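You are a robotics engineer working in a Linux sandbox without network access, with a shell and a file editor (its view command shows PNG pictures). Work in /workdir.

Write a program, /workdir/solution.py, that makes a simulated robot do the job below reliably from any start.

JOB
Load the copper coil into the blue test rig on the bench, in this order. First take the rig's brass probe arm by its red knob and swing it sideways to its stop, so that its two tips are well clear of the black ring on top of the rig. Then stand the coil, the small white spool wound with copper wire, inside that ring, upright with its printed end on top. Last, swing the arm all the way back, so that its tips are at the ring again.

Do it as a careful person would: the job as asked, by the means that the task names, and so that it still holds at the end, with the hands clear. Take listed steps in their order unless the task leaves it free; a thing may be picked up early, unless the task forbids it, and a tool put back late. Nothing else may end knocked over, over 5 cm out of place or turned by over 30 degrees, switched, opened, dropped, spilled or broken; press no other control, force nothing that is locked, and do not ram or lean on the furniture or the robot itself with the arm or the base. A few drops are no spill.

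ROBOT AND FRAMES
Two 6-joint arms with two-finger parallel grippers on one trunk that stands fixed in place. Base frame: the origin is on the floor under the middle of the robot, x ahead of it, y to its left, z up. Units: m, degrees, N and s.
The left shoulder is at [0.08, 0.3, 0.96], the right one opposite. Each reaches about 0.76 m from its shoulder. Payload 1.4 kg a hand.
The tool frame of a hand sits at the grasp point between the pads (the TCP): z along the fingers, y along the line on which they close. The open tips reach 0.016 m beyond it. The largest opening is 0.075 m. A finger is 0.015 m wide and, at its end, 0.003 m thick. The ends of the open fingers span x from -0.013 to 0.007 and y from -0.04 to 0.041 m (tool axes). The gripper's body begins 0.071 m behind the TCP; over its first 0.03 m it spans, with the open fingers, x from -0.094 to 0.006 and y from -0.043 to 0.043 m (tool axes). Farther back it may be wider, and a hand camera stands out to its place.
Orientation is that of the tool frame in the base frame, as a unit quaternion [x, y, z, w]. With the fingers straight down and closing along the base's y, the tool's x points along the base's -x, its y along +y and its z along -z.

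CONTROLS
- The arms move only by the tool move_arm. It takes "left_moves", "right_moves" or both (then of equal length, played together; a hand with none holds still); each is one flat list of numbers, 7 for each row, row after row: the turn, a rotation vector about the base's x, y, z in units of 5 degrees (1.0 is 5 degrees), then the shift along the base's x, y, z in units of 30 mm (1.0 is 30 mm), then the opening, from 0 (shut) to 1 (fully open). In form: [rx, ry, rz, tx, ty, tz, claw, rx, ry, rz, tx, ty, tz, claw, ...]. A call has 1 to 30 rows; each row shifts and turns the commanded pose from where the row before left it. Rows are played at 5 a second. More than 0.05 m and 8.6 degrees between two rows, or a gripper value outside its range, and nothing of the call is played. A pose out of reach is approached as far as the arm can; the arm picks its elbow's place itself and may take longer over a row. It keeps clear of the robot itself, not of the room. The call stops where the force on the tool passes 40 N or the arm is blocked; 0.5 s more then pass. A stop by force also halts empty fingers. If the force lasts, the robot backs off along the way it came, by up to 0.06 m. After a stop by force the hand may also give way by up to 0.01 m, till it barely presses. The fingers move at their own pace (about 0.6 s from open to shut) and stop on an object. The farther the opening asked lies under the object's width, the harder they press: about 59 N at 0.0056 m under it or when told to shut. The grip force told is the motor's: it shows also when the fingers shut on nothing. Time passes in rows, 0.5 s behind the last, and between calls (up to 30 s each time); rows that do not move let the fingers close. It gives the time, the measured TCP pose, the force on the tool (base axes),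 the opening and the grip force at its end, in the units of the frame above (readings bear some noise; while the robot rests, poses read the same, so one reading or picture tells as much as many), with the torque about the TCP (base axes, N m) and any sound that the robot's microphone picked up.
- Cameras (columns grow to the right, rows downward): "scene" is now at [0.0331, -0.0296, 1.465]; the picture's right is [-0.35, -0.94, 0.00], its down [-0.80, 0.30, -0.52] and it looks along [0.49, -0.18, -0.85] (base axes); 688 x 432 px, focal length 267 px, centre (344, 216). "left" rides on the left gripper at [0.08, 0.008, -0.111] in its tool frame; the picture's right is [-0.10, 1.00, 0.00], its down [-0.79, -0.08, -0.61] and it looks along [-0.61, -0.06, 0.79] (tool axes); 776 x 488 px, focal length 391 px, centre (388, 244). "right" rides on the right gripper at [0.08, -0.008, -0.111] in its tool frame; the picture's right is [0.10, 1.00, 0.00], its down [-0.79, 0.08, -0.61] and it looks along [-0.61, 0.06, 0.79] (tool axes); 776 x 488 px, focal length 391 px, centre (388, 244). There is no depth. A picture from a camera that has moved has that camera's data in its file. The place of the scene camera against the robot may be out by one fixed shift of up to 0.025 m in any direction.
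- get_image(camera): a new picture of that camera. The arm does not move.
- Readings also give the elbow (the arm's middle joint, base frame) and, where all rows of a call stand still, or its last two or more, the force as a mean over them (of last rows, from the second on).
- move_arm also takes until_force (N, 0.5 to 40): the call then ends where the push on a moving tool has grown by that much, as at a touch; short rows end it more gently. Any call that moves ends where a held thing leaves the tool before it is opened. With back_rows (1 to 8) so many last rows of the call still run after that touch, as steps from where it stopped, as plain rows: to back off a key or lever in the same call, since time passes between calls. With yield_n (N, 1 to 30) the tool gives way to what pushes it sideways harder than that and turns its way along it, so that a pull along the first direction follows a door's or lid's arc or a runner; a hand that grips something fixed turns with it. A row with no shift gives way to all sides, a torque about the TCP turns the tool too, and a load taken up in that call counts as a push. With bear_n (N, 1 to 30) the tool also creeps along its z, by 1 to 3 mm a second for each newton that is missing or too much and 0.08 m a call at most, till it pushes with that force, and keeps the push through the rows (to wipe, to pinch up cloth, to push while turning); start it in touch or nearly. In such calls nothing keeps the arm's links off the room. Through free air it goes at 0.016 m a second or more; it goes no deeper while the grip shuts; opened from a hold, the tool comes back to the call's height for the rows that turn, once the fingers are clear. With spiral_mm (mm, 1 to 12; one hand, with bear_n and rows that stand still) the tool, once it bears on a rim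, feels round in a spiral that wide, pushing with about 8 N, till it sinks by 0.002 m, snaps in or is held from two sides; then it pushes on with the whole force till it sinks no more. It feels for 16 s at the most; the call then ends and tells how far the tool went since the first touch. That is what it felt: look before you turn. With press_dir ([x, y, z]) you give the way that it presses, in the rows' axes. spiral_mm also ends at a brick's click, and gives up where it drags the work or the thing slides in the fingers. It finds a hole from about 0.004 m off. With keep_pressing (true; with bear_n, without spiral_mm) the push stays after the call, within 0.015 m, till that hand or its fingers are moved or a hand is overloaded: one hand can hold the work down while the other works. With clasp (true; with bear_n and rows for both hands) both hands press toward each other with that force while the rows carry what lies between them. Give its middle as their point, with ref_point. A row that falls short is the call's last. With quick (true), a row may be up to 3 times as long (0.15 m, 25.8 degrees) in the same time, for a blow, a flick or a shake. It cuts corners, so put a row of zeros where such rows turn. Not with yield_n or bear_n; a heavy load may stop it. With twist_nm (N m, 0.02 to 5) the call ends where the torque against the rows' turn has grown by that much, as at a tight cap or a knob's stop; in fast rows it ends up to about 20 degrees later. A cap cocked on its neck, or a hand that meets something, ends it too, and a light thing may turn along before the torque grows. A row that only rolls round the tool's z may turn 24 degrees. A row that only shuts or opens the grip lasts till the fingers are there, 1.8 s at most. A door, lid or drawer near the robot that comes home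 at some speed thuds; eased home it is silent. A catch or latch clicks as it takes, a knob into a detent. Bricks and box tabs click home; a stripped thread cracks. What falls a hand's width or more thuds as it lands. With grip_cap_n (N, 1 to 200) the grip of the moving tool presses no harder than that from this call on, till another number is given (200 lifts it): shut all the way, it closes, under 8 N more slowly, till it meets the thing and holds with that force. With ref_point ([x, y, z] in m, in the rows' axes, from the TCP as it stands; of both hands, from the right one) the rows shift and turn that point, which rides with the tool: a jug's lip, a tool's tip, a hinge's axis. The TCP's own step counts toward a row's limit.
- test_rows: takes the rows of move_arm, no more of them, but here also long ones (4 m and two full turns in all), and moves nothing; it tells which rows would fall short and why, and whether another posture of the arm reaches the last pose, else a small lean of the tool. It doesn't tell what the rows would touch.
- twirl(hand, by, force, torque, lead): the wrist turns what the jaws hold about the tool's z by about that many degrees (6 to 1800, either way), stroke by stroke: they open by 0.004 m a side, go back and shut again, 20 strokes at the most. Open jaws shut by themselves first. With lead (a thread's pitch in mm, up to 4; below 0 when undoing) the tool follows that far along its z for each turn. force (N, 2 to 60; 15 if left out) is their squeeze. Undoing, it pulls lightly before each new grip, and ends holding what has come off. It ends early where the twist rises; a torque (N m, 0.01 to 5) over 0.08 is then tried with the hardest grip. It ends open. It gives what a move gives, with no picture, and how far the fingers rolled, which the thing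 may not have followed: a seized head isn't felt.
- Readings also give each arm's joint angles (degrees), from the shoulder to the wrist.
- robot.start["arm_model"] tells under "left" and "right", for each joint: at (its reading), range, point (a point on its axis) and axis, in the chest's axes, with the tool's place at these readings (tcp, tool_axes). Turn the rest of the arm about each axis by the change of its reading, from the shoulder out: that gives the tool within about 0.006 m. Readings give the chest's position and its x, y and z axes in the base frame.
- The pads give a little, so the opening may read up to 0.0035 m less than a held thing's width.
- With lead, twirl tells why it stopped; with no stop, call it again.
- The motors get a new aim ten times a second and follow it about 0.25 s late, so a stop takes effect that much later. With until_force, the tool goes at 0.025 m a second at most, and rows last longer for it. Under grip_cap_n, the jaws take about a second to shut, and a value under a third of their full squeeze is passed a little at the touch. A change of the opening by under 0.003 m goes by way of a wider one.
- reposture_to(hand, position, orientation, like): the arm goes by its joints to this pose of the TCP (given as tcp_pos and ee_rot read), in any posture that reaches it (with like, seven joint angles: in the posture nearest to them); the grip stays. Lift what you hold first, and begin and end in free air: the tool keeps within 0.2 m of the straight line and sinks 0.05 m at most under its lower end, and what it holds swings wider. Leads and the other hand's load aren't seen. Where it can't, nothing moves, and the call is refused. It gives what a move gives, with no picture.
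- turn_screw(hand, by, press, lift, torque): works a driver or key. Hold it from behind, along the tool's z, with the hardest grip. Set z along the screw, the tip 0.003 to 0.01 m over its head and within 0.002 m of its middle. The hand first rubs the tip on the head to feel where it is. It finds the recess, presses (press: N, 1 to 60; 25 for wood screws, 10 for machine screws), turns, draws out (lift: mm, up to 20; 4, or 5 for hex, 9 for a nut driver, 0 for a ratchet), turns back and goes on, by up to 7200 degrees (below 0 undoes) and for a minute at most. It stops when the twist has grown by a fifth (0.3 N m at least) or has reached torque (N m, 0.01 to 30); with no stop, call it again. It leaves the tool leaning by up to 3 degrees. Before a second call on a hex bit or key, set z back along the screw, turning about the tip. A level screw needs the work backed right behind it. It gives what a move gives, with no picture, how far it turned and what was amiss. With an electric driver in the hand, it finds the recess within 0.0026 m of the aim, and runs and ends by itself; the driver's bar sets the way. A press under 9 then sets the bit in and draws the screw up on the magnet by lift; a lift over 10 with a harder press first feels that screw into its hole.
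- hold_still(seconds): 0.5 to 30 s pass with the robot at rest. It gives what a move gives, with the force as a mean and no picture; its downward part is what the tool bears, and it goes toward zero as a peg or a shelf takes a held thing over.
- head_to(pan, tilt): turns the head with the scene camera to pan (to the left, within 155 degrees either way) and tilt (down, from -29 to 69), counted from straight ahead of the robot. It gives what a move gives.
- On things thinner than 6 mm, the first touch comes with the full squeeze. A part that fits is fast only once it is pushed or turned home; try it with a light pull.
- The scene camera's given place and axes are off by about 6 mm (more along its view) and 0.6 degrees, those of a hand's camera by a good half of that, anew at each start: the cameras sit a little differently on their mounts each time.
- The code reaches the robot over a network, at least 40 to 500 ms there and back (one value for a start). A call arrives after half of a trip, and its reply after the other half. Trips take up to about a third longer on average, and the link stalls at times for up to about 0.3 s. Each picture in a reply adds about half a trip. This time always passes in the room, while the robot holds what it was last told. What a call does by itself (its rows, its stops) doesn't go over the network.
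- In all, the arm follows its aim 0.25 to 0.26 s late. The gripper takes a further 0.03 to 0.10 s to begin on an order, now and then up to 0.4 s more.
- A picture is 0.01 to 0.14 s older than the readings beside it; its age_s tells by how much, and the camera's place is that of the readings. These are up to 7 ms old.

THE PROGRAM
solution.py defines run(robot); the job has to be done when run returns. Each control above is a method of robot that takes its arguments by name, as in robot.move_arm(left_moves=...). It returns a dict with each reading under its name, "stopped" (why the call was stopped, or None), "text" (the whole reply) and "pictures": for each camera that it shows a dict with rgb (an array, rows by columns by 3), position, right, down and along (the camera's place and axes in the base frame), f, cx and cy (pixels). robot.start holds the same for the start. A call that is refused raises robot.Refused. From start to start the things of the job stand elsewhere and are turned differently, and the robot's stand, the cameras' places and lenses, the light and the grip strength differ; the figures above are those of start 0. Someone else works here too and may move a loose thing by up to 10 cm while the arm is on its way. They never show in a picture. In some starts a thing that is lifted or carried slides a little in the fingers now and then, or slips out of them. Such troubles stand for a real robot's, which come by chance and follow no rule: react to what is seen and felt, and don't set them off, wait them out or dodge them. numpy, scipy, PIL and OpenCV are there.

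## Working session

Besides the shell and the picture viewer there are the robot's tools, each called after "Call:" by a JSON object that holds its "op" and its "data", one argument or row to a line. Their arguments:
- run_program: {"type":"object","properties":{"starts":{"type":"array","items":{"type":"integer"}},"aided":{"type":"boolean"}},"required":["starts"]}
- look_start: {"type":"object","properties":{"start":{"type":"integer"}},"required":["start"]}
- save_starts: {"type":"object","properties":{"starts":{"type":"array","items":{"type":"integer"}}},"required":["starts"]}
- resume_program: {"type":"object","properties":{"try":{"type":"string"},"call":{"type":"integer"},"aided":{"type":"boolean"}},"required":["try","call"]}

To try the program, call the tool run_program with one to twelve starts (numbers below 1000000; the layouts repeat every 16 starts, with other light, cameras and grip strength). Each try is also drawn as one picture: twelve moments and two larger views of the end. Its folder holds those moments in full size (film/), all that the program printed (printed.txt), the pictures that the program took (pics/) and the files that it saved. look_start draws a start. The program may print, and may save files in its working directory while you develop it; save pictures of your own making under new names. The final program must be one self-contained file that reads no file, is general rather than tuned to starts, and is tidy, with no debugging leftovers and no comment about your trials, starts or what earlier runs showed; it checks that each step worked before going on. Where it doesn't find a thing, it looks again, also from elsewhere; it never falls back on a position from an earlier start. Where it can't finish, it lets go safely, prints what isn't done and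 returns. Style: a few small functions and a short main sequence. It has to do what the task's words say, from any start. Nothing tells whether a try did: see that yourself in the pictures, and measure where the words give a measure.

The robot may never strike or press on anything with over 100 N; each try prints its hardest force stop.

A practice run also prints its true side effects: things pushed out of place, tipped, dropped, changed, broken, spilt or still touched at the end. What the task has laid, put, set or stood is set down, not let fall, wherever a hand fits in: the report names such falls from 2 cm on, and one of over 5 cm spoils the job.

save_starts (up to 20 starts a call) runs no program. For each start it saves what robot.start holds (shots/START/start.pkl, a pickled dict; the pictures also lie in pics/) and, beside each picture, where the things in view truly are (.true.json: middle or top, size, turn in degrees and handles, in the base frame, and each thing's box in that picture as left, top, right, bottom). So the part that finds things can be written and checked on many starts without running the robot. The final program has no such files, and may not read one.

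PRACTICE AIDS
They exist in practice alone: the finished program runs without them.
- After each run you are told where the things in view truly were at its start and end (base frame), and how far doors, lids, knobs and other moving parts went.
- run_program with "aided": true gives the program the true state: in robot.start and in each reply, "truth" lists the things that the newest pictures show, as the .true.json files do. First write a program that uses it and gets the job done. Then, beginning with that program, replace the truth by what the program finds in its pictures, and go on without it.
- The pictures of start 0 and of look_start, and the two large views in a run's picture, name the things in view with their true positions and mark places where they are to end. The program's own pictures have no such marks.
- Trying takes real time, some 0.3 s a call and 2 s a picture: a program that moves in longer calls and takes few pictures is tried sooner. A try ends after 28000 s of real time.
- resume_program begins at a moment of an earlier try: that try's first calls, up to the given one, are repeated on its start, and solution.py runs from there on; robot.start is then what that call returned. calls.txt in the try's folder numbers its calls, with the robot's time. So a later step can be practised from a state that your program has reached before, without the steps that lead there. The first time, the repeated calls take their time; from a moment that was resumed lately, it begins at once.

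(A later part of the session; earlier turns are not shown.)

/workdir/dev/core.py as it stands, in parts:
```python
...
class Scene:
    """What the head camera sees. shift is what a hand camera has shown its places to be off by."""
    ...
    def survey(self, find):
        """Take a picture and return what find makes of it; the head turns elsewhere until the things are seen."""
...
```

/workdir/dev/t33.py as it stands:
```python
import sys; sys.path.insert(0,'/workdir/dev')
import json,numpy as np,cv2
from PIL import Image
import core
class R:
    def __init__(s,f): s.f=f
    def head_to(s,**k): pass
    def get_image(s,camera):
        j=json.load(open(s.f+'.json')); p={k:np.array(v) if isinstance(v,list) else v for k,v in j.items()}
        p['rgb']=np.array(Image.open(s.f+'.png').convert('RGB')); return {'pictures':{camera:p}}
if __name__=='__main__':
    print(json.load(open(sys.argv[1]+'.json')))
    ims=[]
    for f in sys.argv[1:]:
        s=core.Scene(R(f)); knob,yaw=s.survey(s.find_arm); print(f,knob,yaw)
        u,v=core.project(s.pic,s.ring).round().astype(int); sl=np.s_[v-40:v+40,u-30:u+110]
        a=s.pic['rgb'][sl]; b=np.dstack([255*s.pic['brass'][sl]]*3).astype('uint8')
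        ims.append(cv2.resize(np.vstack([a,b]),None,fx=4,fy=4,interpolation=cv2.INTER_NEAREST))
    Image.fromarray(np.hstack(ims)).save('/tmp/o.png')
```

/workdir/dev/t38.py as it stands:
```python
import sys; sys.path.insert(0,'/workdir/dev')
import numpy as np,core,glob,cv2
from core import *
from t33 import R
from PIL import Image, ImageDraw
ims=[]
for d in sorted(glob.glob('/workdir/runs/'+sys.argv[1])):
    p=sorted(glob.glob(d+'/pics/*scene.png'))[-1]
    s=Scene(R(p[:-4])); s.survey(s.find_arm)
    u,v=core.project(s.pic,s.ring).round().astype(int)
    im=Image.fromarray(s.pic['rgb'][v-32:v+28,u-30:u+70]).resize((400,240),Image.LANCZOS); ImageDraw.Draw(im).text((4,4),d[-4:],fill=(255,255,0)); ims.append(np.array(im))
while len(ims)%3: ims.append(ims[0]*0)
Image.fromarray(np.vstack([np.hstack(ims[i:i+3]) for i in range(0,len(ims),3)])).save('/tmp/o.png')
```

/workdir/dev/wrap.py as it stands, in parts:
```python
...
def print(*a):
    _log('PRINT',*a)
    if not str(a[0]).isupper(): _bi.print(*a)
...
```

Call:
{"op": "run_program", "data": {
  "starts": [4004,4005,4006,4007,4008,4009,4010,4011,4012,4013,4014,4015]
}}

```text
start 4004: the program ran to its end; ended at 137 s after 83 calls; force stops 0; side effects: none; picture: runs/031_start4004/film.png
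truly, at the start (base frame, m): driver test rig contact arm middle [0.577, -0.15, 0.969], turned to 60.0 degrees (shut 0.0, open 60.0); inductor coil middle [0.426, -0.056, 0.874], turned -175.0 degrees; driver test rig cradle top [0.6, 0.0, 0.935], turned -90.0 degrees; capacitor middle [0.38, 0.26, 0.874], turned -90.0 degrees; capacitor middle [0.38, 0.355, 0.872], turned -90.0 degrees; power resistor middle [0.38, 0.45, 0.867], turned -90.0 degrees; coil winder crank middle [0.39, -0.515, 0.956], turned to 0.0 degrees (shut 0.0, open 360.0); woofer middle [0.44, -0.26, 0.895], turned -90.0 degrees; coil winder chuck middle [0.485, -0.49, 0.995], turned to 0.0 degrees (shut 0.0, open 360.0); component meter power switch middle [0.558, 0.322, 0.895], turned to -25.0 degrees (shut -25.0, open 25.0); component meter range dial middle [0.56, 0.38, 0.9], turned to 0.0 degrees (shut 0.0, open 120.0); driver test rig power switch middle [0.468, -0.11, 0.888], turned to -25.0 degrees (shut -25.0, open 25.0); driver test rig sweep button middle [0.471, -0.07, 0.893], slid to -0.0 (shut 0.0, open 0.004); woofer middle [0.64, -0.26, 0.895], turned -90.0 degrees; coil winder supply spool middle [0.65, -0.49, 0.943], turned to 0.0 degrees (shut 0.0, open 360.0); crossover drawer middle [0.504, -0.66, 0.73], slid to 0.0 (shut 0.0, open 0.38)
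truly, at the end (base frame, m): driver test rig contact arm middle [0.577, -0.15, 0.969], turned to 60.0 degrees (shut 0.0, open 60.0); inductor coil middle [0.596, -0.001, 0.949], turned 171.0 degrees; driver test rig cradle top [0.6, 0.0, 0.935], turned -90.0 degrees; coil winder crank middle [0.39, -0.515, 0.956], turned to 0.0 degrees (shut 0.0, open 360.0); coil winder chuck middle [0.485, -0.49, 0.995], turned to 0.0 degrees (shut 0.0, open 360.0); coil winder reset button middle [0.421, -0.435, 0.89], slid to -0.0 (shut 0.0, open 0.004); woofer middle [0.44, -0.26, 0.895], turned -90.0 degrees; capacitor middle [0.38, 0.355, 0.872], turned -90.0 degrees; capacitor middle [0.38, 0.26, 0.874], turned -90.0 degrees; power resistor middle [0.38, 0.45, 0.867], turned -90.0 degrees; component meter range dial middle [0.56, 0.38, 0.9], turned to 0.0 degrees (shut 0.0, open 120.0); component meter power switch middle [0.558, 0.322, 0.895], turned to -25.0 degrees (shut -25.0, open 25.0); driver test rig power switch middle [0.468, -0.11, 0.888], turned to -25.0 degrees (shut -25.0, open 25.0); sleeved lead middle [0.38, 0.609, 0.865], turned -90.0 degrees; sleeved lead middle [0.42, 0.609, 0.865], turned -90.0 degrees; coil winder supply spool middle [0.65, -0.49, 0.943], turned to 0.0 degrees (shut 0.0, open 360.0)
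truly, parts that move: driver test rig contact arm turns from 0 (shut) to 60 (open) degrees: 60 at the start, -0 to 60 on the way, 60 at the end; coil winder crank turns from 0 (shut) to 360 (open) degrees: 0 at the start, 0 to 0 on the way, 0 at the end; coil winder chuck turns from 0 (shut) to 360 (open) degrees: 0 at the start, 0 to 0 on the way, 0 at the end; component meter power switch turns from -25 (shut) to 25 (open) degrees: -25 at the start, -25 to -25 on the way, -25 at the end; component meter range dial turns from 0 (shut) to 120 (open) degrees: 0 at the start, 0 to 0 on the way, 0 at the end; driver test rig power switch turns from -25 (shut) to 25 (open) degrees: -25 at the start, -25 to -25 on the way, -25 at the end; driver test rig sweep button slides from 0 (shut) to 4 (open) mm: -0 at the start, -0 to -0 on the way, -0 at the end; coil winder supply spool turns from 0 (shut) to 360 (open) degrees: 0 at the start, 0 to 0 on the way, 0 at the end

start 4005: the program ran to its end; ended at 128 s after 82 calls; force stops 0; side effects: none; picture: runs/031_start4005/film.png
truly, at the start (base frame, m): driver test rig contact arm middle [0.527, -0.2, 0.969], turned to 60.0 degrees (shut 0.0, open 60.0); inductor coil middle [0.372, -0.039, 0.874], turned 32.0 degrees; driver test rig cradle top [0.55, -0.05, 0.935], turned -90.0 degrees; capacitor middle [0.33, 0.305, 0.872], turned -90.0 degrees; component meter power switch middle [0.508, 0.272, 0.895], turned to -25.0 degrees (shut -25.0, open 25.0); capacitor middle [0.33, 0.21, 0.874], turned -90.0 degrees; power resistor middle [0.33, 0.4, 0.867], turned -90.0 degrees; coil winder crank middle [0.34, -0.565, 0.956], turned to 0.0 degrees (shut 0.0, open 360.0); coil winder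 reset button middle [0.371, -0.485, 0.89], slid to -0.0 (shut 0.0, open 0.004); coil winder chuck middle [0.435, -0.54, 0.995], turned to 0.0 degrees (shut 0.0, open 360.0); woofer middle [0.39, -0.31, 0.895], turned -90.0 degrees; jack drawer middle [0.454, 0.57, 0.73], slid to 0.0 (shut 0.0, open 0.38); component meter cord middle [0.746, 0.297, 0.869]; coil winder supply spool middle [0.6, -0.54, 0.943], turned to 0.0 degrees (shut 0.0, open 360.0); driver test rig power switch middle [0.418, -0.16, 0.888], turned to -25.0 degrees (shut -25.0, open 25.0); hand tool drawer middle [0.454, -0.07, 0.73], slid to 0.0 (shut 0.0, open 0.38)
truly, at the end (base frame, m): driver test rig contact arm middle [0.527, -0.2, 0.969], turned to 60.0 degrees (shut 0.0, open 60.0); inductor coil middle [0.548, -0.051, 0.949], turned 30.0 degrees; driver test rig cradle top [0.55, -0.05, 0.935], turned -90.0 degrees; woofer middle [0.39, -0.31, 0.895], turned -90.0 degrees; coil winder chuck middle [0.435, -0.54, 0.995], turned to 0.0 degrees (shut 0.0, open 360.0); capacitor middle [0.33, 0.305, 0.872], turned -90.0 degrees; power resistor middle [0.33, 0.4, 0.867], turned -90.0 degrees; coil winder crank middle [0.34, -0.565, 0.956], turned to 0.0 degrees (shut 0.0, open 360.0); coil winder reset button middle [0.371, -0.485, 0.89], slid to -0.0 (shut 0.0, open 0.004); component meter range dial middle [0.51, 0.33, 0.9], turned to 0.0 degrees (shut 0.0, open 120.0); capacitor middle [0.33, 0.21, 0.874], turned -90.0 degrees; component meter power switch middle [0.508, 0.272, 0.895], turned to -25.0 degrees (shut -25.0, open 25.0); sleeved lead middle [0.33, 0.559, 0.865], turned -90.0 degrees; sleeved lead middle [0.37, 0.559, 0.865], turned -90.0 degrees; driver test rig power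 switch middle [0.418, -0.16, 0.888], turned to -25.0 degrees (shut -25.0, open 25.0); woofer middle [0.59, -0.31, 0.895], turned -90.0 degrees
truly, parts that move: driver test rig contact arm turns from 0 (shut) to 60 (open) degrees: 60 at the start, -0 to 60 on the way, 60 at the end; component meter power switch turns from -25 (shut) to 25 (open) degrees: -25 at the start, -25 to -25 on the way, -25 at the end; coil winder crank turns from 0 (shut) to 360 (open) degrees: 0 at the start, 0 to 0 on the way, 0 at the end; coil winder reset button slides from 0 (shut) to 4 (open) mm: -0 at the start, -0 to -0 on the way, -0 at the end; coil winder chuck turns from 0 (shut) to 360 (open) degrees: 0 at the start, 0 to 0 on the way, 0 at the end; jack drawer slides from 0 (shut) to 380 (open) mm: 0 at the start, 0 to 0 on the way, 0 at the end; coil winder supply spool turns from 0 (shut) to 360 (open) degrees: 0 at the start, 0 to 0 on the way, 0 at the end; driver test rig power switch turns from -25 (shut) to 25 (open) degrees: -25 at the start, -25 to -25 on the way, -25 at the end

start 4006: the program ran to its end; ended at 120 s after 76 calls; force stops 0; side effects: none; picture: runs/031_start4006/film.png
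truly, at the start (base frame, m): driver test rig contact arm middle [0.527, -0.2, 0.969], turned to 60.0 degrees (shut 0.0, open 60.0); inductor coil middle [0.38, -0.014, 0.874], turned 105.0 degrees; driver test rig cradle top [0.55, -0.05, 0.935], turned -90.0 degrees; capacitor middle [0.33, 0.305, 0.872], turned -90.0 degrees; coil winder crank middle [0.34, -0.565, 0.956], turned to 0.0 degrees (shut 0.0, open 360.0); capacitor middle [0.33, 0.21, 0.874], turned -90.0 degrees; power resistor middle [0.33, 0.4, 0.867], turned -90.0 degrees; coil winder reset button middle [0.371, -0.485, 0.89], slid to -0.0 (shut 0.0, open 0.004); coil winder chuck middle [0.435, -0.54, 0.995], turned to 0.0 degrees (shut 0.0, open 360.0); component meter range dial middle [0.51, 0.33, 0.9], turned to 0.0 degrees (shut 0.0, open 120.0); component meter power switch middle [0.508, 0.272, 0.895], turned to -25.0 degrees (shut -25.0, open 25.0); woofer middle [0.39, -0.31, 0.895], turned -90.0 degrees; sleeved lead middle [0.33, 0.559, 0.865], turned -90.0 degrees; sleeved lead middle [0.37, 0.559, 0.865], turned -90.0 degrees; driver test rig power switch middle [0.418, -0.16, 0.888], turned to -25.0 degrees (shut -25.0, open 25.0); coil winder supply spool middle [0.6, -0.54, 0.943], turned to 0.0 degrees (shut 0.0, open 360.0)
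truly, at the end (base frame, m): driver test rig contact arm middle [0.527, -0.2, 0.969], turned to 60.0 degrees (shut 0.0, open 60.0); inductor coil middle [0.552, -0.052, 0.949], turned 146.0 degrees; driver test rig cradle top [0.55, -0.05, 0.935], turned -90.0 degrees; woofer middle [0.39, -0.31, 0.895], turned -90.0 degrees; capacitor middle [0.33, 0.305, 0.872], turned -90.0 degrees; power resistor middle [0.33, 0.4, 0.867], turned -90.0 degrees; coil winder chuck middle [0.435, -0.54, 0.995], turned to 0.0 degrees (shut 0.0, open 360.0); coil winder crank middle [0.34, -0.565, 0.956], turned to 0.0 degrees (shut 0.0, open 360.0); coil winder reset button middle [0.371, -0.485, 0.89], slid to -0.0 (shut 0.0, open 0.004); capacitor middle [0.33, 0.21, 0.874], turned -90.0 degrees; component meter range dial middle [0.51, 0.33, 0.9], turned to 0.0 degrees (shut 0.0, open 120.0); component meter power switch middle [0.508, 0.272, 0.895], turned to -25.0 degrees (shut -25.0, open 25.0); sleeved lead middle [0.33, 0.559, 0.865], turned -90.0 degrees; sleeved lead middle [0.37, 0.559, 0.865], turned -90.0 degrees; driver test rig power switch middle [0.418, -0.16, 0.888], turned to -25.0 degrees (shut -25.0, open 25.0); woofer middle [0.59, -0.31, 0.895], turned -90.0 degrees
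truly, parts that move: driver test rig contact arm turns from 0 (shut) to 60 (open) degrees: 60 at the start, -0 to 60 on the way, 60 at the end; coil winder crank turns from 0 (shut) to 360 (open) degrees: 0 at the start, 0 to 0 on the way, 0 at the end; coil winder reset button slides from 0 (shut) to 4 (open) mm: -0 at the start, -0 to -0 on the way, -0 at the end; coil winder chuck turns from 0 (shut) to 360 (open) degrees: 0 at the start, 0 to 0 on the way, 0 at the end; component meter range dial turns from 0 (shut) to 120 (open) degrees: 0 at the start, 0 to 0 on the way, 0 at the end; component meter power switch turns from -25 (shut) to 25 (open) degrees: -25 at the start, -25 to -25 on the way, -25 at the end; driver test rig power switch turns from -25 (shut) to 25 (open) degrees: -25 at the start, -25 to -25 on the way, -25 at the end; coil winder supply spool turns from 0 (shut) to 360 (open) degrees: 0 at the start, 0 to 0 on the way, 0 at the end

start 4007: the program ran to its end; ended at 143 s after 77 calls; force stops 0; side effects: none; picture: runs/031_start4007/film.png
truly, at the start (base frame, m): driver test rig contact arm middle [0.577, -0.05, 0.969], turned to 60.0 degrees (shut 0.0, open 60.0); inductor coil middle [0.373, 0.102, 0.874], turned -132.0 degrees; driver test rig cradle top [0.6, 0.1, 0.935], turned -90.0 degrees; capacitor middle [0.38, 0.36, 0.874], turned -90.0 degrees; coil winder crank middle [0.39, -0.415, 0.956], turned to 0.0 degrees (shut 0.0, open 360.0); capacitor middle [0.38, 0.455, 0.872], turned -90.0 degrees; woofer middle [0.44, -0.16, 0.895], turned -90.0 degrees; coil winder chuck middle [0.485, -0.39, 0.995], turned to 0.0 degrees (shut 0.0, open 360.0); power resistor middle [0.38, 0.55, 0.867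], turned -90.0 degrees; driver test rig sweep button middle [0.471, 0.03, 0.893], slid to -0.0 (shut 0.0, open 0.004); driver test rig power switch middle [0.468, -0.01, 0.888], turned to -25.0 degrees (shut -25.0, open 25.0); hand tool drawer middle [0.504, 0.08, 0.73], slid to 0.0 (shut 0.0, open 0.38); coil winder supply spool middle [0.65, -0.39, 0.943], turned to 0.0 degrees (shut 0.0, open 360.0); crossover drawer middle [0.504, -0.56, 0.73], slid to 0.0 (shut 0.0, open 0.38); woofer middle [0.64, -0.16, 0.895], turned -90.0 degrees; empty bobbin middle [0.66, -0.53, 0.874], turned 0.0 degrees
truly, at the end (base frame, m): driver test rig contact arm middle [0.577, -0.05, 0.969], turned to 60.0 degrees (shut 0.0, open 60.0); inductor coil middle [0.604, 0.1, 0.949], turned 172.0 degrees; driver test rig cradle top [0.6, 0.1, 0.935], turned -90.0 degrees; coil winder crank middle [0.39, -0.415, 0.956], turned to 0.0 degrees (shut 0.0, open 360.0); coil winder chuck middle [0.485, -0.39, 0.995], turned to 0.0 degrees (shut 0.0, open 360.0); coil winder reset button middle [0.421, -0.335, 0.89], slid to -0.0 (shut 0.0, open 0.004); capacitor middle [0.38, 0.36, 0.874], turned -90.0 degrees; capacitor middle [0.38, 0.455, 0.872], turned -90.0 degrees; woofer middle [0.44, -0.16, 0.895], turned -90.0 degrees; power resistor middle [0.38, 0.55, 0.867], turned -90.0 degrees; component meter power switch middle [0.558, 0.422, 0.895], turned to -25.0 degrees (shut -25.0, open 25.0); component meter range dial middle [0.56, 0.48, 0.9], turned to 0.0 degrees (shut 0.0, open 120.0); coil winder supply spool middle [0.65, -0.39, 0.943], turned to 0.0 degrees (shut 0.0, open 360.0); empty bobbin middle [0.58, -0.53, 0.874], turned 0.0 degrees; driver test rig sweep button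 middle [0.471, 0.03, 0.893], slid to -0.0 (shut 0.0, open 0.004); woofer middle [0.64, -0.16, 0.895], turned -90.0 degrees
truly, parts that move: driver test rig contact arm turns from 0 (shut) to 60 (open) degrees: 60 at the start, -0 to 60 on the way, 60 at the end; coil winder crank turns from 0 (shut) to 360 (open) degrees: 0 at the start, 0 to 0 on the way, 0 at the end; coil winder chuck turns from 0 (shut) to 360 (open) degrees: 0 at the start, 0 to 0 on the way, 0 at the end; driver test rig sweep button slides from 0 (shut) to 4 (open) mm: -0 at the start, -0 to -0 on the way, -0 at the end; driver test rig power switch turns from -25 (shut) to 25 (open) degrees: -25 at the start, -25 to -25 on the way, -25 at the end; hand tool drawer slides from 0 (shut) to 380 (open) mm: 0 at the start, 0 to 0 on the way, 0 at the end; coil winder supply spool turns from 0 (shut) to 360 (open) degrees: 0 at the start, 0 to 0 on the way, 0 at the end; crossover drawer slides from 0 (shut) to 380 (open) mm: 0 at the start, 0 to 0 on the way, 0 at the end

start 4008: the program ran to its end; ended at 130 s after 86 calls; force stops 0; side effects: none; picture: runs/031_start4008/film.png
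truly, at the start (base frame, m): driver test rig contact arm middle [0.577, -0.15, 0.969], turned to 60.0 degrees (shut 0.0, open 60.0); inductor coil middle [0.426, 0.159, 0.874], turned 36.0 degrees; driver test rig cradle top [0.6, 0.0, 0.935], turned -90.0 degrees; capacitor middle [0.38, 0.26, 0.874], turned -90.0 degrees; capacitor middle [0.38, 0.355, 0.872], turned -90.0 degrees; power resistor middle [0.38, 0.45, 0.867], turned -90.0 degrees; coil winder crank middle [0.39, -0.515, 0.956], turned to 0.0 degrees (shut 0.0, open 360.0); woofer middle [0.44, -0.26, 0.895], turned -90.0 degrees; coil winder chuck middle [0.485, -0.49, 0.995], turned to 0.0 degrees (shut 0.0, open 360.0); component meter power switch middle [0.558, 0.322, 0.895], turned to -25.0 degrees (shut -25.0, open 25.0); sleeved lead middle [0.38, 0.609, 0.865], turned -90.0 degrees; driver test rig power switch middle [0.468, -0.11, 0.888], turned to -25.0 degrees (shut -25.0, open 25.0); driver test rig sweep button middle [0.471, -0.07, 0.893], slid to -0.0 (shut 0.0, open 0.004); woofer middle [0.64, -0.26, 0.895], turned -90.0 degrees; coil winder supply spool middle [0.65, -0.49, 0.943], turned to 0.0 degrees (shut 0.0, open 360.0); crossover drawer middle [0.504, -0.66, 0.73], slid to 0.0 (shut 0.0, open 0.38)
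truly, at the end (base frame, m): driver test rig contact arm middle [0.577, -0.15, 0.969], turned to 60.0 degrees (shut 0.0, open 60.0); inductor coil middle [0.599, 0.001, 0.949], turned 21.0 degrees; driver test rig cradle top [0.6, 0.0, 0.935], turned -90.0 degrees; coil winder crank middle [0.39, -0.515, 0.956], turned to 0.0 degrees (shut 0.0, open 360.0); coil winder chuck middle [0.485, -0.49, 0.995], turned to 0.0 degrees (shut 0.0, open 360.0); capacitor middle [0.38, 0.355, 0.872], turned -90.0 degrees; coil winder reset button middle [0.421, -0.435, 0.89], slid to -0.0 (shut 0.0, open 0.004); capacitor middle [0.38, 0.26, 0.874], turned -90.0 degrees; woofer middle [0.44, -0.26, 0.895], turned -90.0 degrees; power resistor middle [0.38, 0.45, 0.867], turned -90.0 degrees; component meter range dial middle [0.56, 0.38, 0.9], turned to 0.0 degrees (shut 0.0, open 120.0); component meter power switch middle [0.558, 0.322, 0.895], turned to -25.0 degrees (shut -25.0, open 25.0); sleeved lead middle [0.38, 0.609, 0.865], turned -90.0 degrees; sleeved lead middle [0.42, 0.609, 0.865], turned -90.0 degrees; driver test rig power switch middle [0.468, -0.11, 0.888], turned to -25.0 degrees (shut -25.0, open 25.0); coil winder supply spool middle [0.65, -0.49, 0.943], turned to 0.0 degrees (shut 0.0, open 360.0)
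truly, parts that move: driver test rig contact arm turns from 0 (shut) to 60 (open) degrees: 60 at the start, -0 to 60 on the way, 60 at the end; coil winder crank turns from 0 (shut) to 360 (open) degrees: 0 at the start, 0 to 0 on the way, 0 at the end; coil winder chuck turns from 0 (shut) to 360 (open) degrees: 0 at the start, 0 to 0 on the way, 0 at the end; component meter power switch turns from -25 (shut) to 25 (open) degrees: -25 at the start, -25 to -25 on the way, -25 at the end; driver test rig power switch turns from -25 (shut) to 25 (open) degrees: -25 at the start, -25 to -25 on the way, -25 at the end; driver test rig sweep button slides from 0 (shut) to 4 (open) mm: -0 at the start, -0 to -0 on the way, -0 at the end; coil winder supply spool turns from 0 (shut) to 360 (open) degrees: 0 at the start, 0 to 0 on the way, 0 at the end; crossover drawer slides from 0 (shut) to 380 (open) mm: 0 at the start, 0 to 0 on the way, 0 at the end

start 4009: the program ran to its end; ended at 119 s after 79 calls; force stops 0; side effects: none; picture: runs/031_start4009/film.png
truly, at the start (base frame, m): driver test rig contact arm middle [0.577, -0.2, 0.969], turned to 60.0 degrees (shut 0.0, open 60.0); inductor coil middle [0.36, -0.136, 0.874], turned -141.0 degrees; driver test rig cradle top [0.6, -0.05, 0.935], turned -90.0 degrees; capacitor middle [0.38, 0.305, 0.872], turned -90.0 degrees; capacitor middle [0.38, 0.21, 0.874], turned -90.0 degrees; coil winder crank middle [0.39, -0.565, 0.956], turned to 0.0 degrees (shut 0.0, open 360.0); power resistor middle [0.38, 0.4, 0.867], turned -90.0 degrees; coil winder reset button middle [0.421, -0.485, 0.89], slid to -0.0 (shut 0.0, open 0.004); coil winder chuck middle [0.485, -0.54, 0.995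], turned to 0.0 degrees (shut 0.0, open 360.0); woofer middle [0.44, -0.31, 0.895], turned -90.0 degrees; component meter range dial middle [0.56, 0.33, 0.9], turned to 0.0 degrees (shut 0.0, open 120.0); component meter power switch middle [0.558, 0.272, 0.895], turned to -25.0 degrees (shut -25.0, open 25.0); sleeved lead middle [0.38, 0.559, 0.865], turned -90.0 degrees; sleeved lead middle [0.42, 0.559, 0.865], turned -90.0 degrees; driver test rig power switch middle [0.468, -0.16, 0.888], turned to -25.0 degrees (shut -25.0, open 25.0); coil winder supply spool middle [0.65, -0.54, 0.943], turned to 0.0 degrees (shut 0.0, open 360.0)
truly, at the end (base frame, m): driver test rig contact arm middle [0.577, -0.2, 0.969], turned to 60.0 degrees (shut 0.0, open 60.0); inductor coil middle [0.598, -0.053, 0.949], turned -171.0 degrees; driver test rig cradle top [0.6, -0.05, 0.935], turned -90.0 degrees; woofer middle [0.44, -0.31, 0.895], turned -90.0 degrees; capacitor middle [0.38, 0.305, 0.872], turned -90.0 degrees; power resistor middle [0.38, 0.4, 0.867], turned -90.0 degrees; coil winder chuck middle [0.485, -0.54, 0.995], turned to 0.0 degrees (shut 0.0, open 360.0); coil winder crank middle [0.39, -0.565, 0.956], turned to 0.0 degrees (shut 0.0, open 360.0); coil winder reset button middle [0.421, -0.485, 0.89], slid to -0.0 (shut 0.0, open 0.004); capacitor middle [0.38, 0.21, 0.874], turned -90.0 degrees; component meter range dial middle [0.56, 0.33, 0.9], turned to 0.0 degrees (shut 0.0, open 120.0); sleeved lead middle [0.38, 0.559, 0.865], turned -90.0 degrees; component meter power switch middle [0.558, 0.272, 0.895], turned to -25.0 degrees (shut -25.0, open 25.0); sleeved lead middle [0.42, 0.559, 0.865], turned -90.0 degrees; driver test rig power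 switch middle [0.468, -0.16, 0.888], turned to -25.0 degrees (shut -25.0, open 25.0); driver test rig sweep button middle [0.471, -0.12, 0.893], slid to -0.0 (shut 0.0, open 0.004)
truly, parts that move: driver test rig contact arm turns from 0 (shut) to 60 (open) degrees: 60 at the start, -0 to 60 on the way, 60 at the end; coil winder crank turns from 0 (shut) to 360 (open) degrees: 0 at the start, 0 to 0 on the way, 0 at the end; coil winder reset button slides from 0 (shut) to 4 (open) mm: -0 at the start, -0 to -0 on the way, -0 at the end; coil winder chuck turns from 0 (shut) to 360 (open) degrees: 0 at the start, 0 to 0 on the way, 0 at the end; component meter range dial turns from 0 (shut) to 120 (open) degrees: 0 at the start, 0 to 0 on the way, 0 at the end; component meter power switch turns from -25 (shut) to 25 (open) degrees: -25 at the start, -25 to -25 on the way, -25 at the end; driver test rig power switch turns from -25 (shut) to 25 (open) degrees: -25 at the start, -25 to -25 on the way, -25 at the end; coil winder supply spool turns from 0 (shut) to 360 (open) degrees: 0 at the start, 0 to 0 on the way, 0 at the end

start 4010: the program ran to its end; ended at 118 s after 79 calls; force stops 0; side effects: none; picture: runs/031_start4010/film.png
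truly, at the start (base frame, m): driver test rig contact arm middle [0.577, -0.05, 0.969], turned to 60.0 degrees (shut 0.0, open 60.0); inductor coil middle [0.37, 0.14, 0.874], turned 165.0 degrees; driver test rig cradle top [0.6, 0.1, 0.935], turned -90.0 degrees; capacitor middle [0.38, 0.36, 0.874], turned -90.0 degrees; coil winder crank middle [0.39, -0.415, 0.956], turned to 0.0 degrees (shut 0.0, open 360.0); capacitor middle [0.38, 0.455, 0.872], turned -90.0 degrees; woofer middle [0.44, -0.16, 0.895], turned -90.0 degrees; coil winder chuck middle [0.485, -0.39, 0.995], turned to 0.0 degrees (shut 0.0, open 360.0); power resistor middle [0.38, 0.55, 0.867], turned -90.0 degrees; driver test rig sweep button middle [0.471, 0.03, 0.893], slid to -0.0 (shut 0.0, open 0.004); driver test rig power switch middle [0.468, -0.01, 0.888], turned to -25.0 degrees (shut -25.0, open 25.0); hand tool drawer middle [0.504, 0.08, 0.73], slid to 0.0 (shut 0.0, open 0.38); coil winder supply spool middle [0.65, -0.39, 0.943], turned to 0.0 degrees (shut 0.0, open 360.0); crossover drawer middle [0.504, -0.56, 0.73], slid to 0.0 (shut 0.0, open 0.38); woofer middle [0.64, -0.16, 0.895], turned -90.0 degrees; sleeved lead middle [0.38, 0.709, 0.865], turned -90.0 degrees
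truly, at the end (base frame, m): driver test rig contact arm middle [0.577, -0.05, 0.969], turned to 60.0 degrees (shut 0.0, open 60.0); inductor coil middle [0.602, 0.098, 0.949], turned -177.0 degrees; driver test rig cradle top [0.6, 0.1, 0.935], turned -90.0 degrees; coil winder crank middle [0.39, -0.415, 0.956], turned to 0.0 degrees (shut 0.0, open 360.0); coil winder chuck middle [0.485, -0.39, 0.995], turned to 0.0 degrees (shut 0.0, open 360.0); capacitor middle [0.38, 0.36, 0.874], turned -90.0 degrees; coil winder reset button middle [0.421, -0.335, 0.89], slid to -0.0 (shut 0.0, open 0.004); capacitor middle [0.38, 0.455, 0.872], turned -90.0 degrees; power resistor middle [0.38, 0.55, 0.867], turned -90.0 degrees; woofer middle [0.44, -0.16, 0.895], turned -90.0 degrees; component meter power switch middle [0.558, 0.422, 0.895], turned to -25.0 degrees (shut -25.0, open 25.0); component meter range dial middle [0.56, 0.48, 0.9], turned to 0.0 degrees (shut 0.0, open 120.0); coil winder supply spool middle [0.65, -0.39, 0.943], turned to 0.0 degrees (shut 0.0, open 360.0); empty bobbin middle [0.58, -0.53, 0.874], turned 0.0 degrees; driver test rig sweep button middle [0.471, 0.03, 0.893], slid to -0.0 (shut 0.0, open 0.004); woofer middle [0.64, -0.16, 0.895], turned -90.0 degrees
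truly, parts that move: driver test rig contact arm turns from 0 (shut) to 60 (open) degrees: 60 at the start, -0 to 60 on the way, 60 at the end; coil winder crank turns from 0 (shut) to 360 (open) degrees: 0 at the start, 0 to 0 on the way, 0 at the end; coil winder chuck turns from 0 (shut) to 360 (open) degrees: 0 at the start, 0 to 0 on the way, 0 at the end; driver test rig sweep button slides from 0 (shut) to 4 (open) mm: -0 at the start, -0 to -0 on the way, -0 at the end; driver test rig power switch turns from -25 (shut) to 25 (open) degrees: -25 at the start, -25 to -25 on the way, -25 at the end; hand tool drawer slides from 0 (shut) to 380 (open) mm: 0 at the start, 0 to 0 on the way, 0 at the end; coil winder supply spool turns from 0 (shut) to 360 (open) degrees: 0 at the start, 0 to 0 on the way, 0 at the end; crossover drawer slides from 0 (shut) to 380 (open) mm: 0 at the start, 0 to 0 on the way, 0 at the end

start 4011: the program ran to its end; ended at 140 s after 83 calls; force stops 0; side effects: none; picture: runs/031_start4011/film.png
truly, at the start (base frame, m): driver test rig contact arm middle [0.527, -0.15, 0.969], turned to 60.0 degrees (shut 0.0, open 60.0); inductor coil middle [0.341, -0.109, 0.874], turned 8.0 degrees; driver test rig cradle top [0.55, 0.0, 0.935], turned -90.0 degrees; coil winder crank middle [0.34, -0.515, 0.956], turned to 0.0 degrees (shut 0.0, open 360.0); capacitor middle [0.33, 0.26, 0.874], turned -90.0 degrees; capacitor middle [0.33, 0.355, 0.872], turned -90.0 degrees; coil winder reset button middle [0.371, -0.435, 0.89], slid to -0.0 (shut 0.0, open 0.004); coil winder chuck middle [0.435, -0.49, 0.995], turned to 0.0 degrees (shut 0.0, open 360.0); power resistor middle [0.33, 0.45, 0.867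], turned -90.0 degrees; component meter power switch middle [0.508, 0.322, 0.895], turned to -25.0 degrees (shut -25.0, open 25.0); component meter range dial middle [0.51, 0.38, 0.9], turned to 0.0 degrees (shut 0.0, open 120.0); woofer middle [0.39, -0.26, 0.895], turned -90.0 degrees; sleeved lead middle [0.33, 0.609, 0.865], turned -90.0 degrees; sleeved lead middle [0.37, 0.609, 0.865], turned -90.0 degrees; empty bobbin middle [0.53, -0.63, 0.874], turned 0.0 degrees; coil winder supply spool middle [0.6, -0.49, 0.943], turned to 0.0 degrees (shut 0.0, open 360.0)
truly, at the end (base frame, m): driver test rig contact arm middle [0.527, -0.15, 0.969], turned to 60.0 degrees (shut 0.0, open 60.0); inductor coil middle [0.553, -0.002, 0.949], turned 12.0 degrees; driver test rig cradle top [0.55, 0.0, 0.935], turned -90.0 degrees; coil winder chuck middle [0.435, -0.49, 0.995], turned to 0.0 degrees (shut 0.0, open 360.0); coil winder crank middle [0.34, -0.515, 0.956], turned to 0.0 degrees (shut 0.0, open 360.0); capacitor middle [0.33, 0.355, 0.872], turned -90.0 degrees; woofer middle [0.39, -0.26, 0.895], turned -90.0 degrees; coil winder reset button middle [0.371, -0.435, 0.89], slid to -0.0 (shut 0.0, open 0.004); capacitor middle [0.33, 0.26, 0.874], turned -90.0 degrees; power resistor middle [0.33, 0.45, 0.867], turned -90.0 degrees; component meter range dial middle [0.51, 0.38, 0.9], turned to 0.0 degrees (shut 0.0, open 120.0); component meter power switch middle [0.508, 0.322, 0.895], turned to -25.0 degrees (shut -25.0, open 25.0); sleeved lead middle [0.33, 0.609, 0.865], turned -90.0 degrees; coil winder supply spool middle [0.6, -0.49, 0.943], turned to 0.0 degrees (shut 0.0, open 360.0); sleeved lead middle [0.37, 0.609, 0.865], turned -90.0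 degrees; woofer middle [0.59, -0.26, 0.895], turned -90.0 degrees
truly, parts that move: driver test rig contact arm turns from 0 (shut) to 60 (open) degrees: 60 at the start, -0 to 60 on the way, 60 at the end; coil winder crank turns from 0 (shut) to 360 (open) degrees: 0 at the start, 0 to 0 on the way, 0 at the end; coil winder reset button slides from 0 (shut) to 4 (open) mm: -0 at the start, -0 to -0 on the way, -0 at the end; coil winder chuck turns from 0 (shut) to 360 (open) degrees: 0 at the start, 0 to 0 on the way, 0 at the end; component meter power switch turns from -25 (shut) to 25 (open) degrees: -25 at the start, -25 to -25 on the way, -25 at the end; component meter range dial turns from 0 (shut) to 120 (open) degrees: 0 at the start, 0 to 0 on the way, 0 at the end; coil winder supply spool turns from 0 (shut) to 360 (open) degrees: 0 at the start, 0 to 0 on the way, 0 at the end; crossover drawer slides from 0 (shut) to 380 (open) mm: 0 at the start, 0 to 0 on the way, 0 at the end

start 4012: the program ran to its end; ended at 127 s after 74 calls; force stops 0; side effects: none; picture: runs/031_start4012/film.png
truly, at the start (base frame, m): driver test rig contact arm middle [0.527, -0.1, 0.969], turned to 60.0 degrees (shut 0.0, open 60.0); inductor coil middle [0.373, 0.217, 0.874], turned -65.0 degrees; driver test rig cradle top [0.55, 0.05, 0.935], turned -90.0 degrees; coil winder crank middle [0.34, -0.465, 0.956], turned to 0.0 degrees (shut 0.0, open 360.0); capacitor middle [0.33, 0.31, 0.874], turned -90.0 degrees; capacitor middle [0.33, 0.405, 0.872], turned -90.0 degrees; coil winder chuck middle [0.435, -0.44, 0.995], turned to 0.0 degrees (shut 0.0, open 360.0); coil winder reset button middle [0.371, -0.385, 0.89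], slid to -0.0 (shut 0.0, open 0.004); component meter power switch middle [0.508, 0.372, 0.895], turned to -25.0 degrees (shut -25.0, open 25.0); power resistor middle [0.33, 0.5, 0.867], turned -90.0 degrees; woofer middle [0.39, -0.21, 0.895], turned -90.0 degrees; empty bobbin middle [0.53, -0.58, 0.874], turned 0.0 degrees; driver test rig sweep button middle [0.421, -0.02, 0.893], slid to -0.0 (shut 0.0, open 0.004); coil winder supply spool middle [0.6, -0.44, 0.943], turned to 0.0 degrees (shut 0.0, open 360.0); sleeved lead middle [0.33, 0.659, 0.865], turned -90.0 degrees; sleeved lead middle [0.37, 0.659, 0.865], turned -90.0 degrees
truly, at the end (base frame, m): driver test rig contact arm middle [0.527, -0.1, 0.969], turned to 60.0 degrees (shut 0.0, open 60.0); inductor coil middle [0.554, 0.047, 0.949], turned -67.0 degrees; driver test rig cradle top [0.55, 0.05, 0.935], turned -90.0 degrees; coil winder chuck middle [0.435, -0.44, 0.995], turned to 0.0 degrees (shut 0.0, open 360.0); coil winder crank middle [0.34, -0.465, 0.956], turned to 0.0 degrees (shut 0.0, open 360.0); coil winder reset button middle [0.371, -0.385, 0.89], slid to -0.0 (shut 0.0, open 0.004); capacitor middle [0.33, 0.31, 0.874], turned -90.0 degrees; capacitor middle [0.33, 0.405, 0.872], turned -90.0 degrees; woofer middle [0.39, -0.21, 0.895], turned -90.0 degrees; component meter power switch middle [0.508, 0.372, 0.895], turned to -25.0 degrees (shut -25.0, open 25.0); power resistor middle [0.33, 0.5, 0.867], turned -90.0 degrees; component meter range dial middle [0.51, 0.43, 0.9], turned to 0.0 degrees (shut 0.0, open 120.0); coil winder supply spool middle [0.6, -0.44, 0.943], turned to 0.0 degrees (shut 0.0, open 360.0); woofer middle [0.59, -0.21, 0.895], turned -90.0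 degrees; driver test rig power switch middle [0.418, -0.06, 0.888], turned to -25.0 degrees (shut -25.0, open 25.0); sleeved lead middle [0.33, 0.659, 0.865], turned -90.0 degrees
truly, parts that move: driver test rig contact arm turns from 0 (shut) to 60 (open) degrees: 60 at the start, -0 to 60 on the way, 60 at the end; coil winder crank turns from 0 (shut) to 360 (open) degrees: 0 at the start, 0 to 0 on the way, 0 at the end; coil winder chuck turns from 0 (shut) to 360 (open) degrees: 0 at the start, 0 to 0 on the way, 0 at the end; coil winder reset button slides from 0 (shut) to 4 (open) mm: -0 at the start, -0 to -0 on the way, -0 at the end; component meter power switch turns from -25 (shut) to 25 (open) degrees: -25 at the start, -25 to -25 on the way, -25 at the end; driver test rig sweep button slides from 0 (shut) to 4 (open) mm: -0 at the start, -0 to -0 on the way, -0 at the end; coil winder supply spool turns from 0 (shut) to 360 (open) degrees: 0 at the start, 0 to 0 on the way, 0 at the end; crossover drawer slides from 0 (shut) to 380 (open) mm: 0 at the start, 0 to 0 on the way, 0 at the end

start 4013: the program ran to its end; ended at 141 s after 85 calls; force stops 0; side effects: none; picture: runs/031_start4013/film.png
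truly, at the start (base frame, m): driver test rig contact arm middle [0.577, -0.15, 0.969], turned to 60.0 degrees (shut 0.0, open 60.0); inductor coil middle [0.42, -0.055, 0.874], turned 111.0 degrees; driver test rig cradle top [0.6, 0.0, 0.935], turned -90.0 degrees; capacitor middle [0.38, 0.26, 0.874], turned -90.0 degrees; capacitor middle [0.38, 0.355, 0.872], turned -90.0 degrees; power resistor middle [0.38, 0.45, 0.867], turned -90.0 degrees; coil winder crank middle [0.39, -0.515, 0.956], turned to 0.0 degrees (shut 0.0, open 360.0); woofer middle [0.44, -0.26, 0.895], turned -90.0 degrees; coil winder chuck middle [0.485, -0.49, 0.995], turned to 0.0 degrees (shut 0.0, open 360.0); component meter power switch middle [0.558, 0.322, 0.895], turned to -25.0 degrees (shut -25.0, open 25.0); component meter range dial middle [0.56, 0.38, 0.9], turned to 0.0 degrees (shut 0.0, open 120.0); sleeved lead middle [0.38, 0.609, 0.865], turned -90.0 degrees; driver test rig power switch middle [0.468, -0.11, 0.888], turned to -25.0 degrees (shut -25.0, open 25.0); sleeved lead middle [0.42, 0.609, 0.865], turned -90.0 degrees; driver test rig sweep button middle [0.471, -0.07, 0.893], slid to -0.0 (shut 0.0, open 0.004); woofer middle [0.64, -0.26, 0.895], turned -90.0 degrees
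truly, at the end (base frame, m): driver test rig contact arm middle [0.577, -0.15, 0.969], turned to 60.0 degrees (shut 0.0, open 60.0); inductor coil middle [0.597, 0.002, 0.949], turned 110.0 degrees; driver test rig cradle top [0.6, 0.0, 0.935], turned -90.0 degrees; coil winder crank middle [0.39, -0.515, 0.956], turned to 0.0 degrees (shut 0.0, open 360.0); coil winder chuck middle [0.485, -0.49, 0.995], turned to 0.0 degrees (shut 0.0, open 360.0); capacitor middle [0.38, 0.355, 0.872], turned -90.0 degrees; coil winder reset button middle [0.421, -0.435, 0.89], slid to -0.0 (shut 0.0, open 0.004); woofer middle [0.44, -0.26, 0.895], turned -90.0 degrees; capacitor middle [0.38, 0.26, 0.874], turned -90.0 degrees; power resistor middle [0.38, 0.45, 0.867], turned -90.0 degrees; component meter range dial middle [0.56, 0.38, 0.9], turned to 0.0 degrees (shut 0.0, open 120.0); component meter power switch middle [0.558, 0.322, 0.895], turned to -25.0 degrees (shut -25.0, open 25.0); sleeved lead middle [0.38, 0.609, 0.865], turned -90.0 degrees; sleeved lead middle [0.42, 0.609, 0.865], turned -90.0 degrees; driver test rig power switch middle [0.468, -0.11, 0.888], turned to -25.0 degrees (shut -25.0, open 25.0); coil winder supply spool middle [0.65, -0.49, 0.943], turned to 0.0 degrees (shut 0.0, open 360.0)
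truly, parts that move: driver test rig contact arm turns from 0 (shut) to 60 (open) degrees: 60 at the start, -0 to 60 on the way, 60 at the end; coil winder crank turns from 0 (shut) to 360 (open) degrees: 0 at the start, 0 to 0 on the way, 0 at the end; coil winder chuck turns from 0 (shut) to 360 (open) degrees: 0 at the start, 0 to 0 on the way, 0 at the end; component meter power switch turns from -25 (shut) to 25 (open) degrees: -25 at the start, -25 to -25 on the way, -25 at the end; component meter range dial turns from 0 (shut) to 120 (open) degrees: 0 at the start, 0 to 0 on the way, 0 at the end; driver test rig power switch turns from -25 (shut) to 25 (open) degrees: -25 at the start, -25 to -25 on the way, -25 at the end; driver test rig sweep button slides from 0 (shut) to 4 (open) mm: -0 at the start, -0 to -0 on the way, -0 at the end; coil winder supply spool turns from 0 (shut) to 360 (open) degrees: 0 at the start, 0 to 0 on the way, 0 at the end

start 4014: the program ran to its end; ended at 144 s after 88 calls; force stops 0; side effects: none; picture: runs/031_start4014/film.png
truly, at the start (base frame, m): driver test rig contact arm middle [0.527, -0.2, 0.969], turned to 60.0 degrees (shut 0.0, open 60.0); inductor coil middle [0.355, -0.11, 0.874], turned 129.0 degrees; driver test rig cradle top [0.55, -0.05, 0.935], turned -90.0 degrees; capacitor middle [0.33, 0.305, 0.872], turned -90.0 degrees; coil winder crank middle [0.34, -0.565, 0.956], turned to 0.0 degrees (shut 0.0, open 360.0); capacitor middle [0.33, 0.21, 0.874], turned -90.0 degrees; power resistor middle [0.33, 0.4, 0.867], turned -90.0 degrees; coil winder reset button middle [0.371, -0.485, 0.89], slid to -0.0 (shut 0.0, open 0.004); coil winder chuck middle [0.435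, -0.54, 0.995], turned to 0.0 degrees (shut 0.0, open 360.0); component meter range dial middle [0.51, 0.33, 0.9], turned to 0.0 degrees (shut 0.0, open 120.0); component meter power switch middle [0.508, 0.272, 0.895], turned to -25.0 degrees (shut -25.0, open 25.0); woofer middle [0.39, -0.31, 0.895], turned -90.0 degrees; sleeved lead middle [0.33, 0.559, 0.865], turned -90.0 degrees; sleeved lead middle [0.37, 0.559, 0.865], turned -90.0 degrees; coil winder supply spool middle [0.6, -0.54, 0.943], turned to 0.0 degrees (shut 0.0, open 360.0); driver test rig power switch middle [0.418, -0.16, 0.888], turned to -25.0 degrees (shut -25.0, open 25.0)
truly, at the end (base frame, m): driver test rig contact arm middle [0.527, -0.2, 0.969], turned to 60.0 degrees (shut 0.0, open 60.0); inductor coil middle [0.548, -0.049, 0.949], turned 152.0 degrees; driver test rig cradle top [0.55, -0.05, 0.935], turned -90.0 degrees; woofer middle [0.39, -0.31, 0.895], turned -90.0 degrees; capacitor middle [0.33, 0.305, 0.872], turned -90.0 degrees; coil winder chuck middle [0.435, -0.54, 0.995], turned to 0.0 degrees (shut 0.0, open 360.0); power resistor middle [0.33, 0.4, 0.867], turned -90.0 degrees; coil winder crank middle [0.34, -0.565, 0.956], turned to 0.0 degrees (shut 0.0, open 360.0); coil winder reset button middle [0.371, -0.485, 0.89], slid to -0.0 (shut 0.0, open 0.004); capacitor middle [0.33, 0.21, 0.874], turned -90.0 degrees; component meter range dial middle [0.51, 0.33, 0.9], turned to 0.0 degrees (shut 0.0, open 120.0); component meter power switch middle [0.508, 0.272, 0.895], turned to -25.0 degrees (shut -25.0, open 25.0); sleeved lead middle [0.33, 0.559, 0.865], turned -90.0 degrees; sleeved lead middle [0.37, 0.559, 0.865], turned -90.0 degrees; driver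 test rig power switch middle [0.418, -0.16, 0.888], turned to -25.0 degrees (shut -25.0, open 25.0); woofer middle [0.59, -0.31, 0.895], turned -90.0 degrees
truly, parts that move: driver test rig contact arm turns from 0 (shut) to 60 (open) degrees: 60 at the start, -0 to 60 on the way, 60 at the end; coil winder crank turns from 0 (shut) to 360 (open) degrees: 0 at the start, 0 to 0 on the way, 0 at the end; coil winder reset button slides from 0 (shut) to 4 (open) mm: -0 at the start, -0 to -0 on the way, -0 at the end; coil winder chuck turns from 0 (shut) to 360 (open) degrees: 0 at the start, 0 to 0 on the way, 0 at the end; component meter range dial turns from 0 (shut) to 120 (open) degrees: 0 at the start, 0 to 0 on the way, 0 at the end; component meter power switch turns from -25 (shut) to 25 (open) degrees: -25 at the start, -25 to -25 on the way, -25 at the end; coil winder supply spool turns from 0 (shut) to 360 (open) degrees: 0 at the start, 0 to 0 on the way, 0 at the end; driver test rig power switch turns from -25 (shut) to 25 (open) degrees: -25 at the start, -25 to -25 on the way, -25 at the end
Trying again: the hand camera does not see the coil.

start 4015: the program ran to its end; ended at 126 s after 81 calls; force stops 0; side effects: none; picture: runs/031_start4015/film.png
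truly, at the start (base frame, m): driver test rig contact arm middle [0.577, -0.15, 0.969], turned to 60.0 degrees (shut 0.0, open 60.0); inductor coil middle [0.365, -0.024, 0.874], turned 133.0 degrees; driver test rig cradle top [0.6, 0.0, 0.935], turned -90.0 degrees; capacitor middle [0.38, 0.26, 0.874], turned -90.0 degrees; capacitor middle [0.38, 0.355, 0.872], turned -90.0 degrees; power resistor middle [0.38, 0.45, 0.867], turned -90.0 degrees; coil winder crank middle [0.39, -0.515, 0.956], turned to 0.0 degrees (shut 0.0, open 360.0); woofer middle [0.44, -0.26, 0.895], turned -90.0 degrees; coil winder chuck middle [0.485, -0.49, 0.995], turned to 0.0 degrees (shut 0.0, open 360.0); component meter power switch middle [0.558, 0.322, 0.895], turned to -25.0 degrees (shut -25.0, open 25.0); sleeved lead middle [0.38, 0.609, 0.865], turned -90.0 degrees; driver test rig power switch middle [0.468, -0.11, 0.888], turned to -25.0 degrees (shut -25.0, open 25.0); sleeved lead middle [0.42, 0.609, 0.865], turned -90.0 degrees; driver test rig sweep button middle [0.471, -0.07, 0.893], slid to -0.0 (shut 0.0, open 0.004); woofer middle [0.64, -0.26, 0.895], turned -90.0 degrees; coil winder supply spool middle [0.65, -0.49, 0.943], turned to 0.0 degrees (shut 0.0, open 360.0)
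truly, at the end (base frame, m): driver test rig contact arm middle [0.577, -0.15, 0.969], turned to 60.0 degrees (shut 0.0, open 60.0); inductor coil middle [0.599, 0.001, 0.949], turned 139.0 degrees; driver test rig cradle top [0.6, 0.0, 0.935], turned -90.0 degrees; coil winder crank middle [0.39, -0.515, 0.956], turned to 0.0 degrees (shut 0.0, open 360.0); coil winder chuck middle [0.485, -0.49, 0.995], turned to 0.0 degrees (shut 0.0, open 360.0); coil winder reset button middle [0.421, -0.435, 0.89], slid to -0.0 (shut 0.0, open 0.004); capacitor middle [0.38, 0.355, 0.872], turned -90.0 degrees; woofer middle [0.44, -0.26, 0.895], turned -90.0 degrees; capacitor middle [0.38, 0.26, 0.874], turned -90.0 degrees; power resistor middle [0.38, 0.45, 0.867], turned -90.0 degrees; component meter range dial middle [0.56, 0.38, 0.9], turned to 0.0 degrees (shut 0.0, open 120.0); component meter power switch middle [0.558, 0.322, 0.895], turned to -25.0 degrees (shut -25.0, open 25.0); sleeved lead middle [0.38, 0.609, 0.865], turned -90.0 degrees; driver test rig power switch middle [0.468, -0.11, 0.888], turned to -25.0 degrees (shut -25.0, open 25.0); sleeved lead middle [0.42, 0.609, 0.865], turned -90.0 degrees; coil winder supply spool middle [0.65, -0.49, 0.943], turned to 0.0 degrees (shut 0.0, open 360.0)
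truly, parts that move: driver test rig contact arm turns from 0 (shut) to 60 (open) degrees: 60 at the start, -0 to 60 on the way, 60 at the end; coil winder crank turns from 0 (shut) to 360 (open) degrees: 0 at the start, 0 to 0 on the way, 0 at the end; coil winder chuck turns from 0 (shut) to 360 (open) degrees: 0 at the start, 0 to 0 on the way, 0 at the end; component meter power switch turns from -25 (shut) to 25 (open) degrees: -25 at the start, -25 to -25 on the way, -25 at the end; driver test rig power switch turns from -25 (shut) to 25 (open) degrees: -25 at the start, -25 to -25 on the way, -25 at the end; driver test rig sweep button slides from 0 (shut) to 4 (open) mm: -0 at the start, -0 to -0 on the way, -0 at the end; coil winder supply spool turns from 0 (shut) to 360 (open) degrees: 0 at the start, 0 to 0 on the way, 0 at the end; component meter range dial turns from 0 (shut) to 120 (open) degrees: 0 at the start, 0 to 0 on the way, 0 at the end
```

```bash
cd /workdir; python dev/t38.py '031_*'; python - <<'EOF'
import sys; sys.path.insert(0,'/workdir/dev')
import glob,numpy as np
from core import *
from t33 import R
for p in sorted(glob.glob('/workdir/runs/031_start4014/pics/*scene.png'))[1:-2]:
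    s=Scene(R(p[:-4])); print(p[-13:],np.round(s.survey(s.find_coil),3))
EOF
cmp solution.py dev/final_v3.py && cmp solution.py runs/031_start4015/solution.py && echo same; grep -nE "open\(|pickle|truth|start[0-9]|TODO" solution.py
```

```text
009_scene.png [ 0.37  -0.11   0.874]
011_scene.png [ 0.37  -0.11   0.874]
030_scene.png [ 0.368 -0.112  0.874]
032_scene.png [ 0.368 -0.112  0.874]
046_scene.png [ 0.374 -0.022  0.874]
085_scene.png [ 0.57  -0.05   0.949]
same
```

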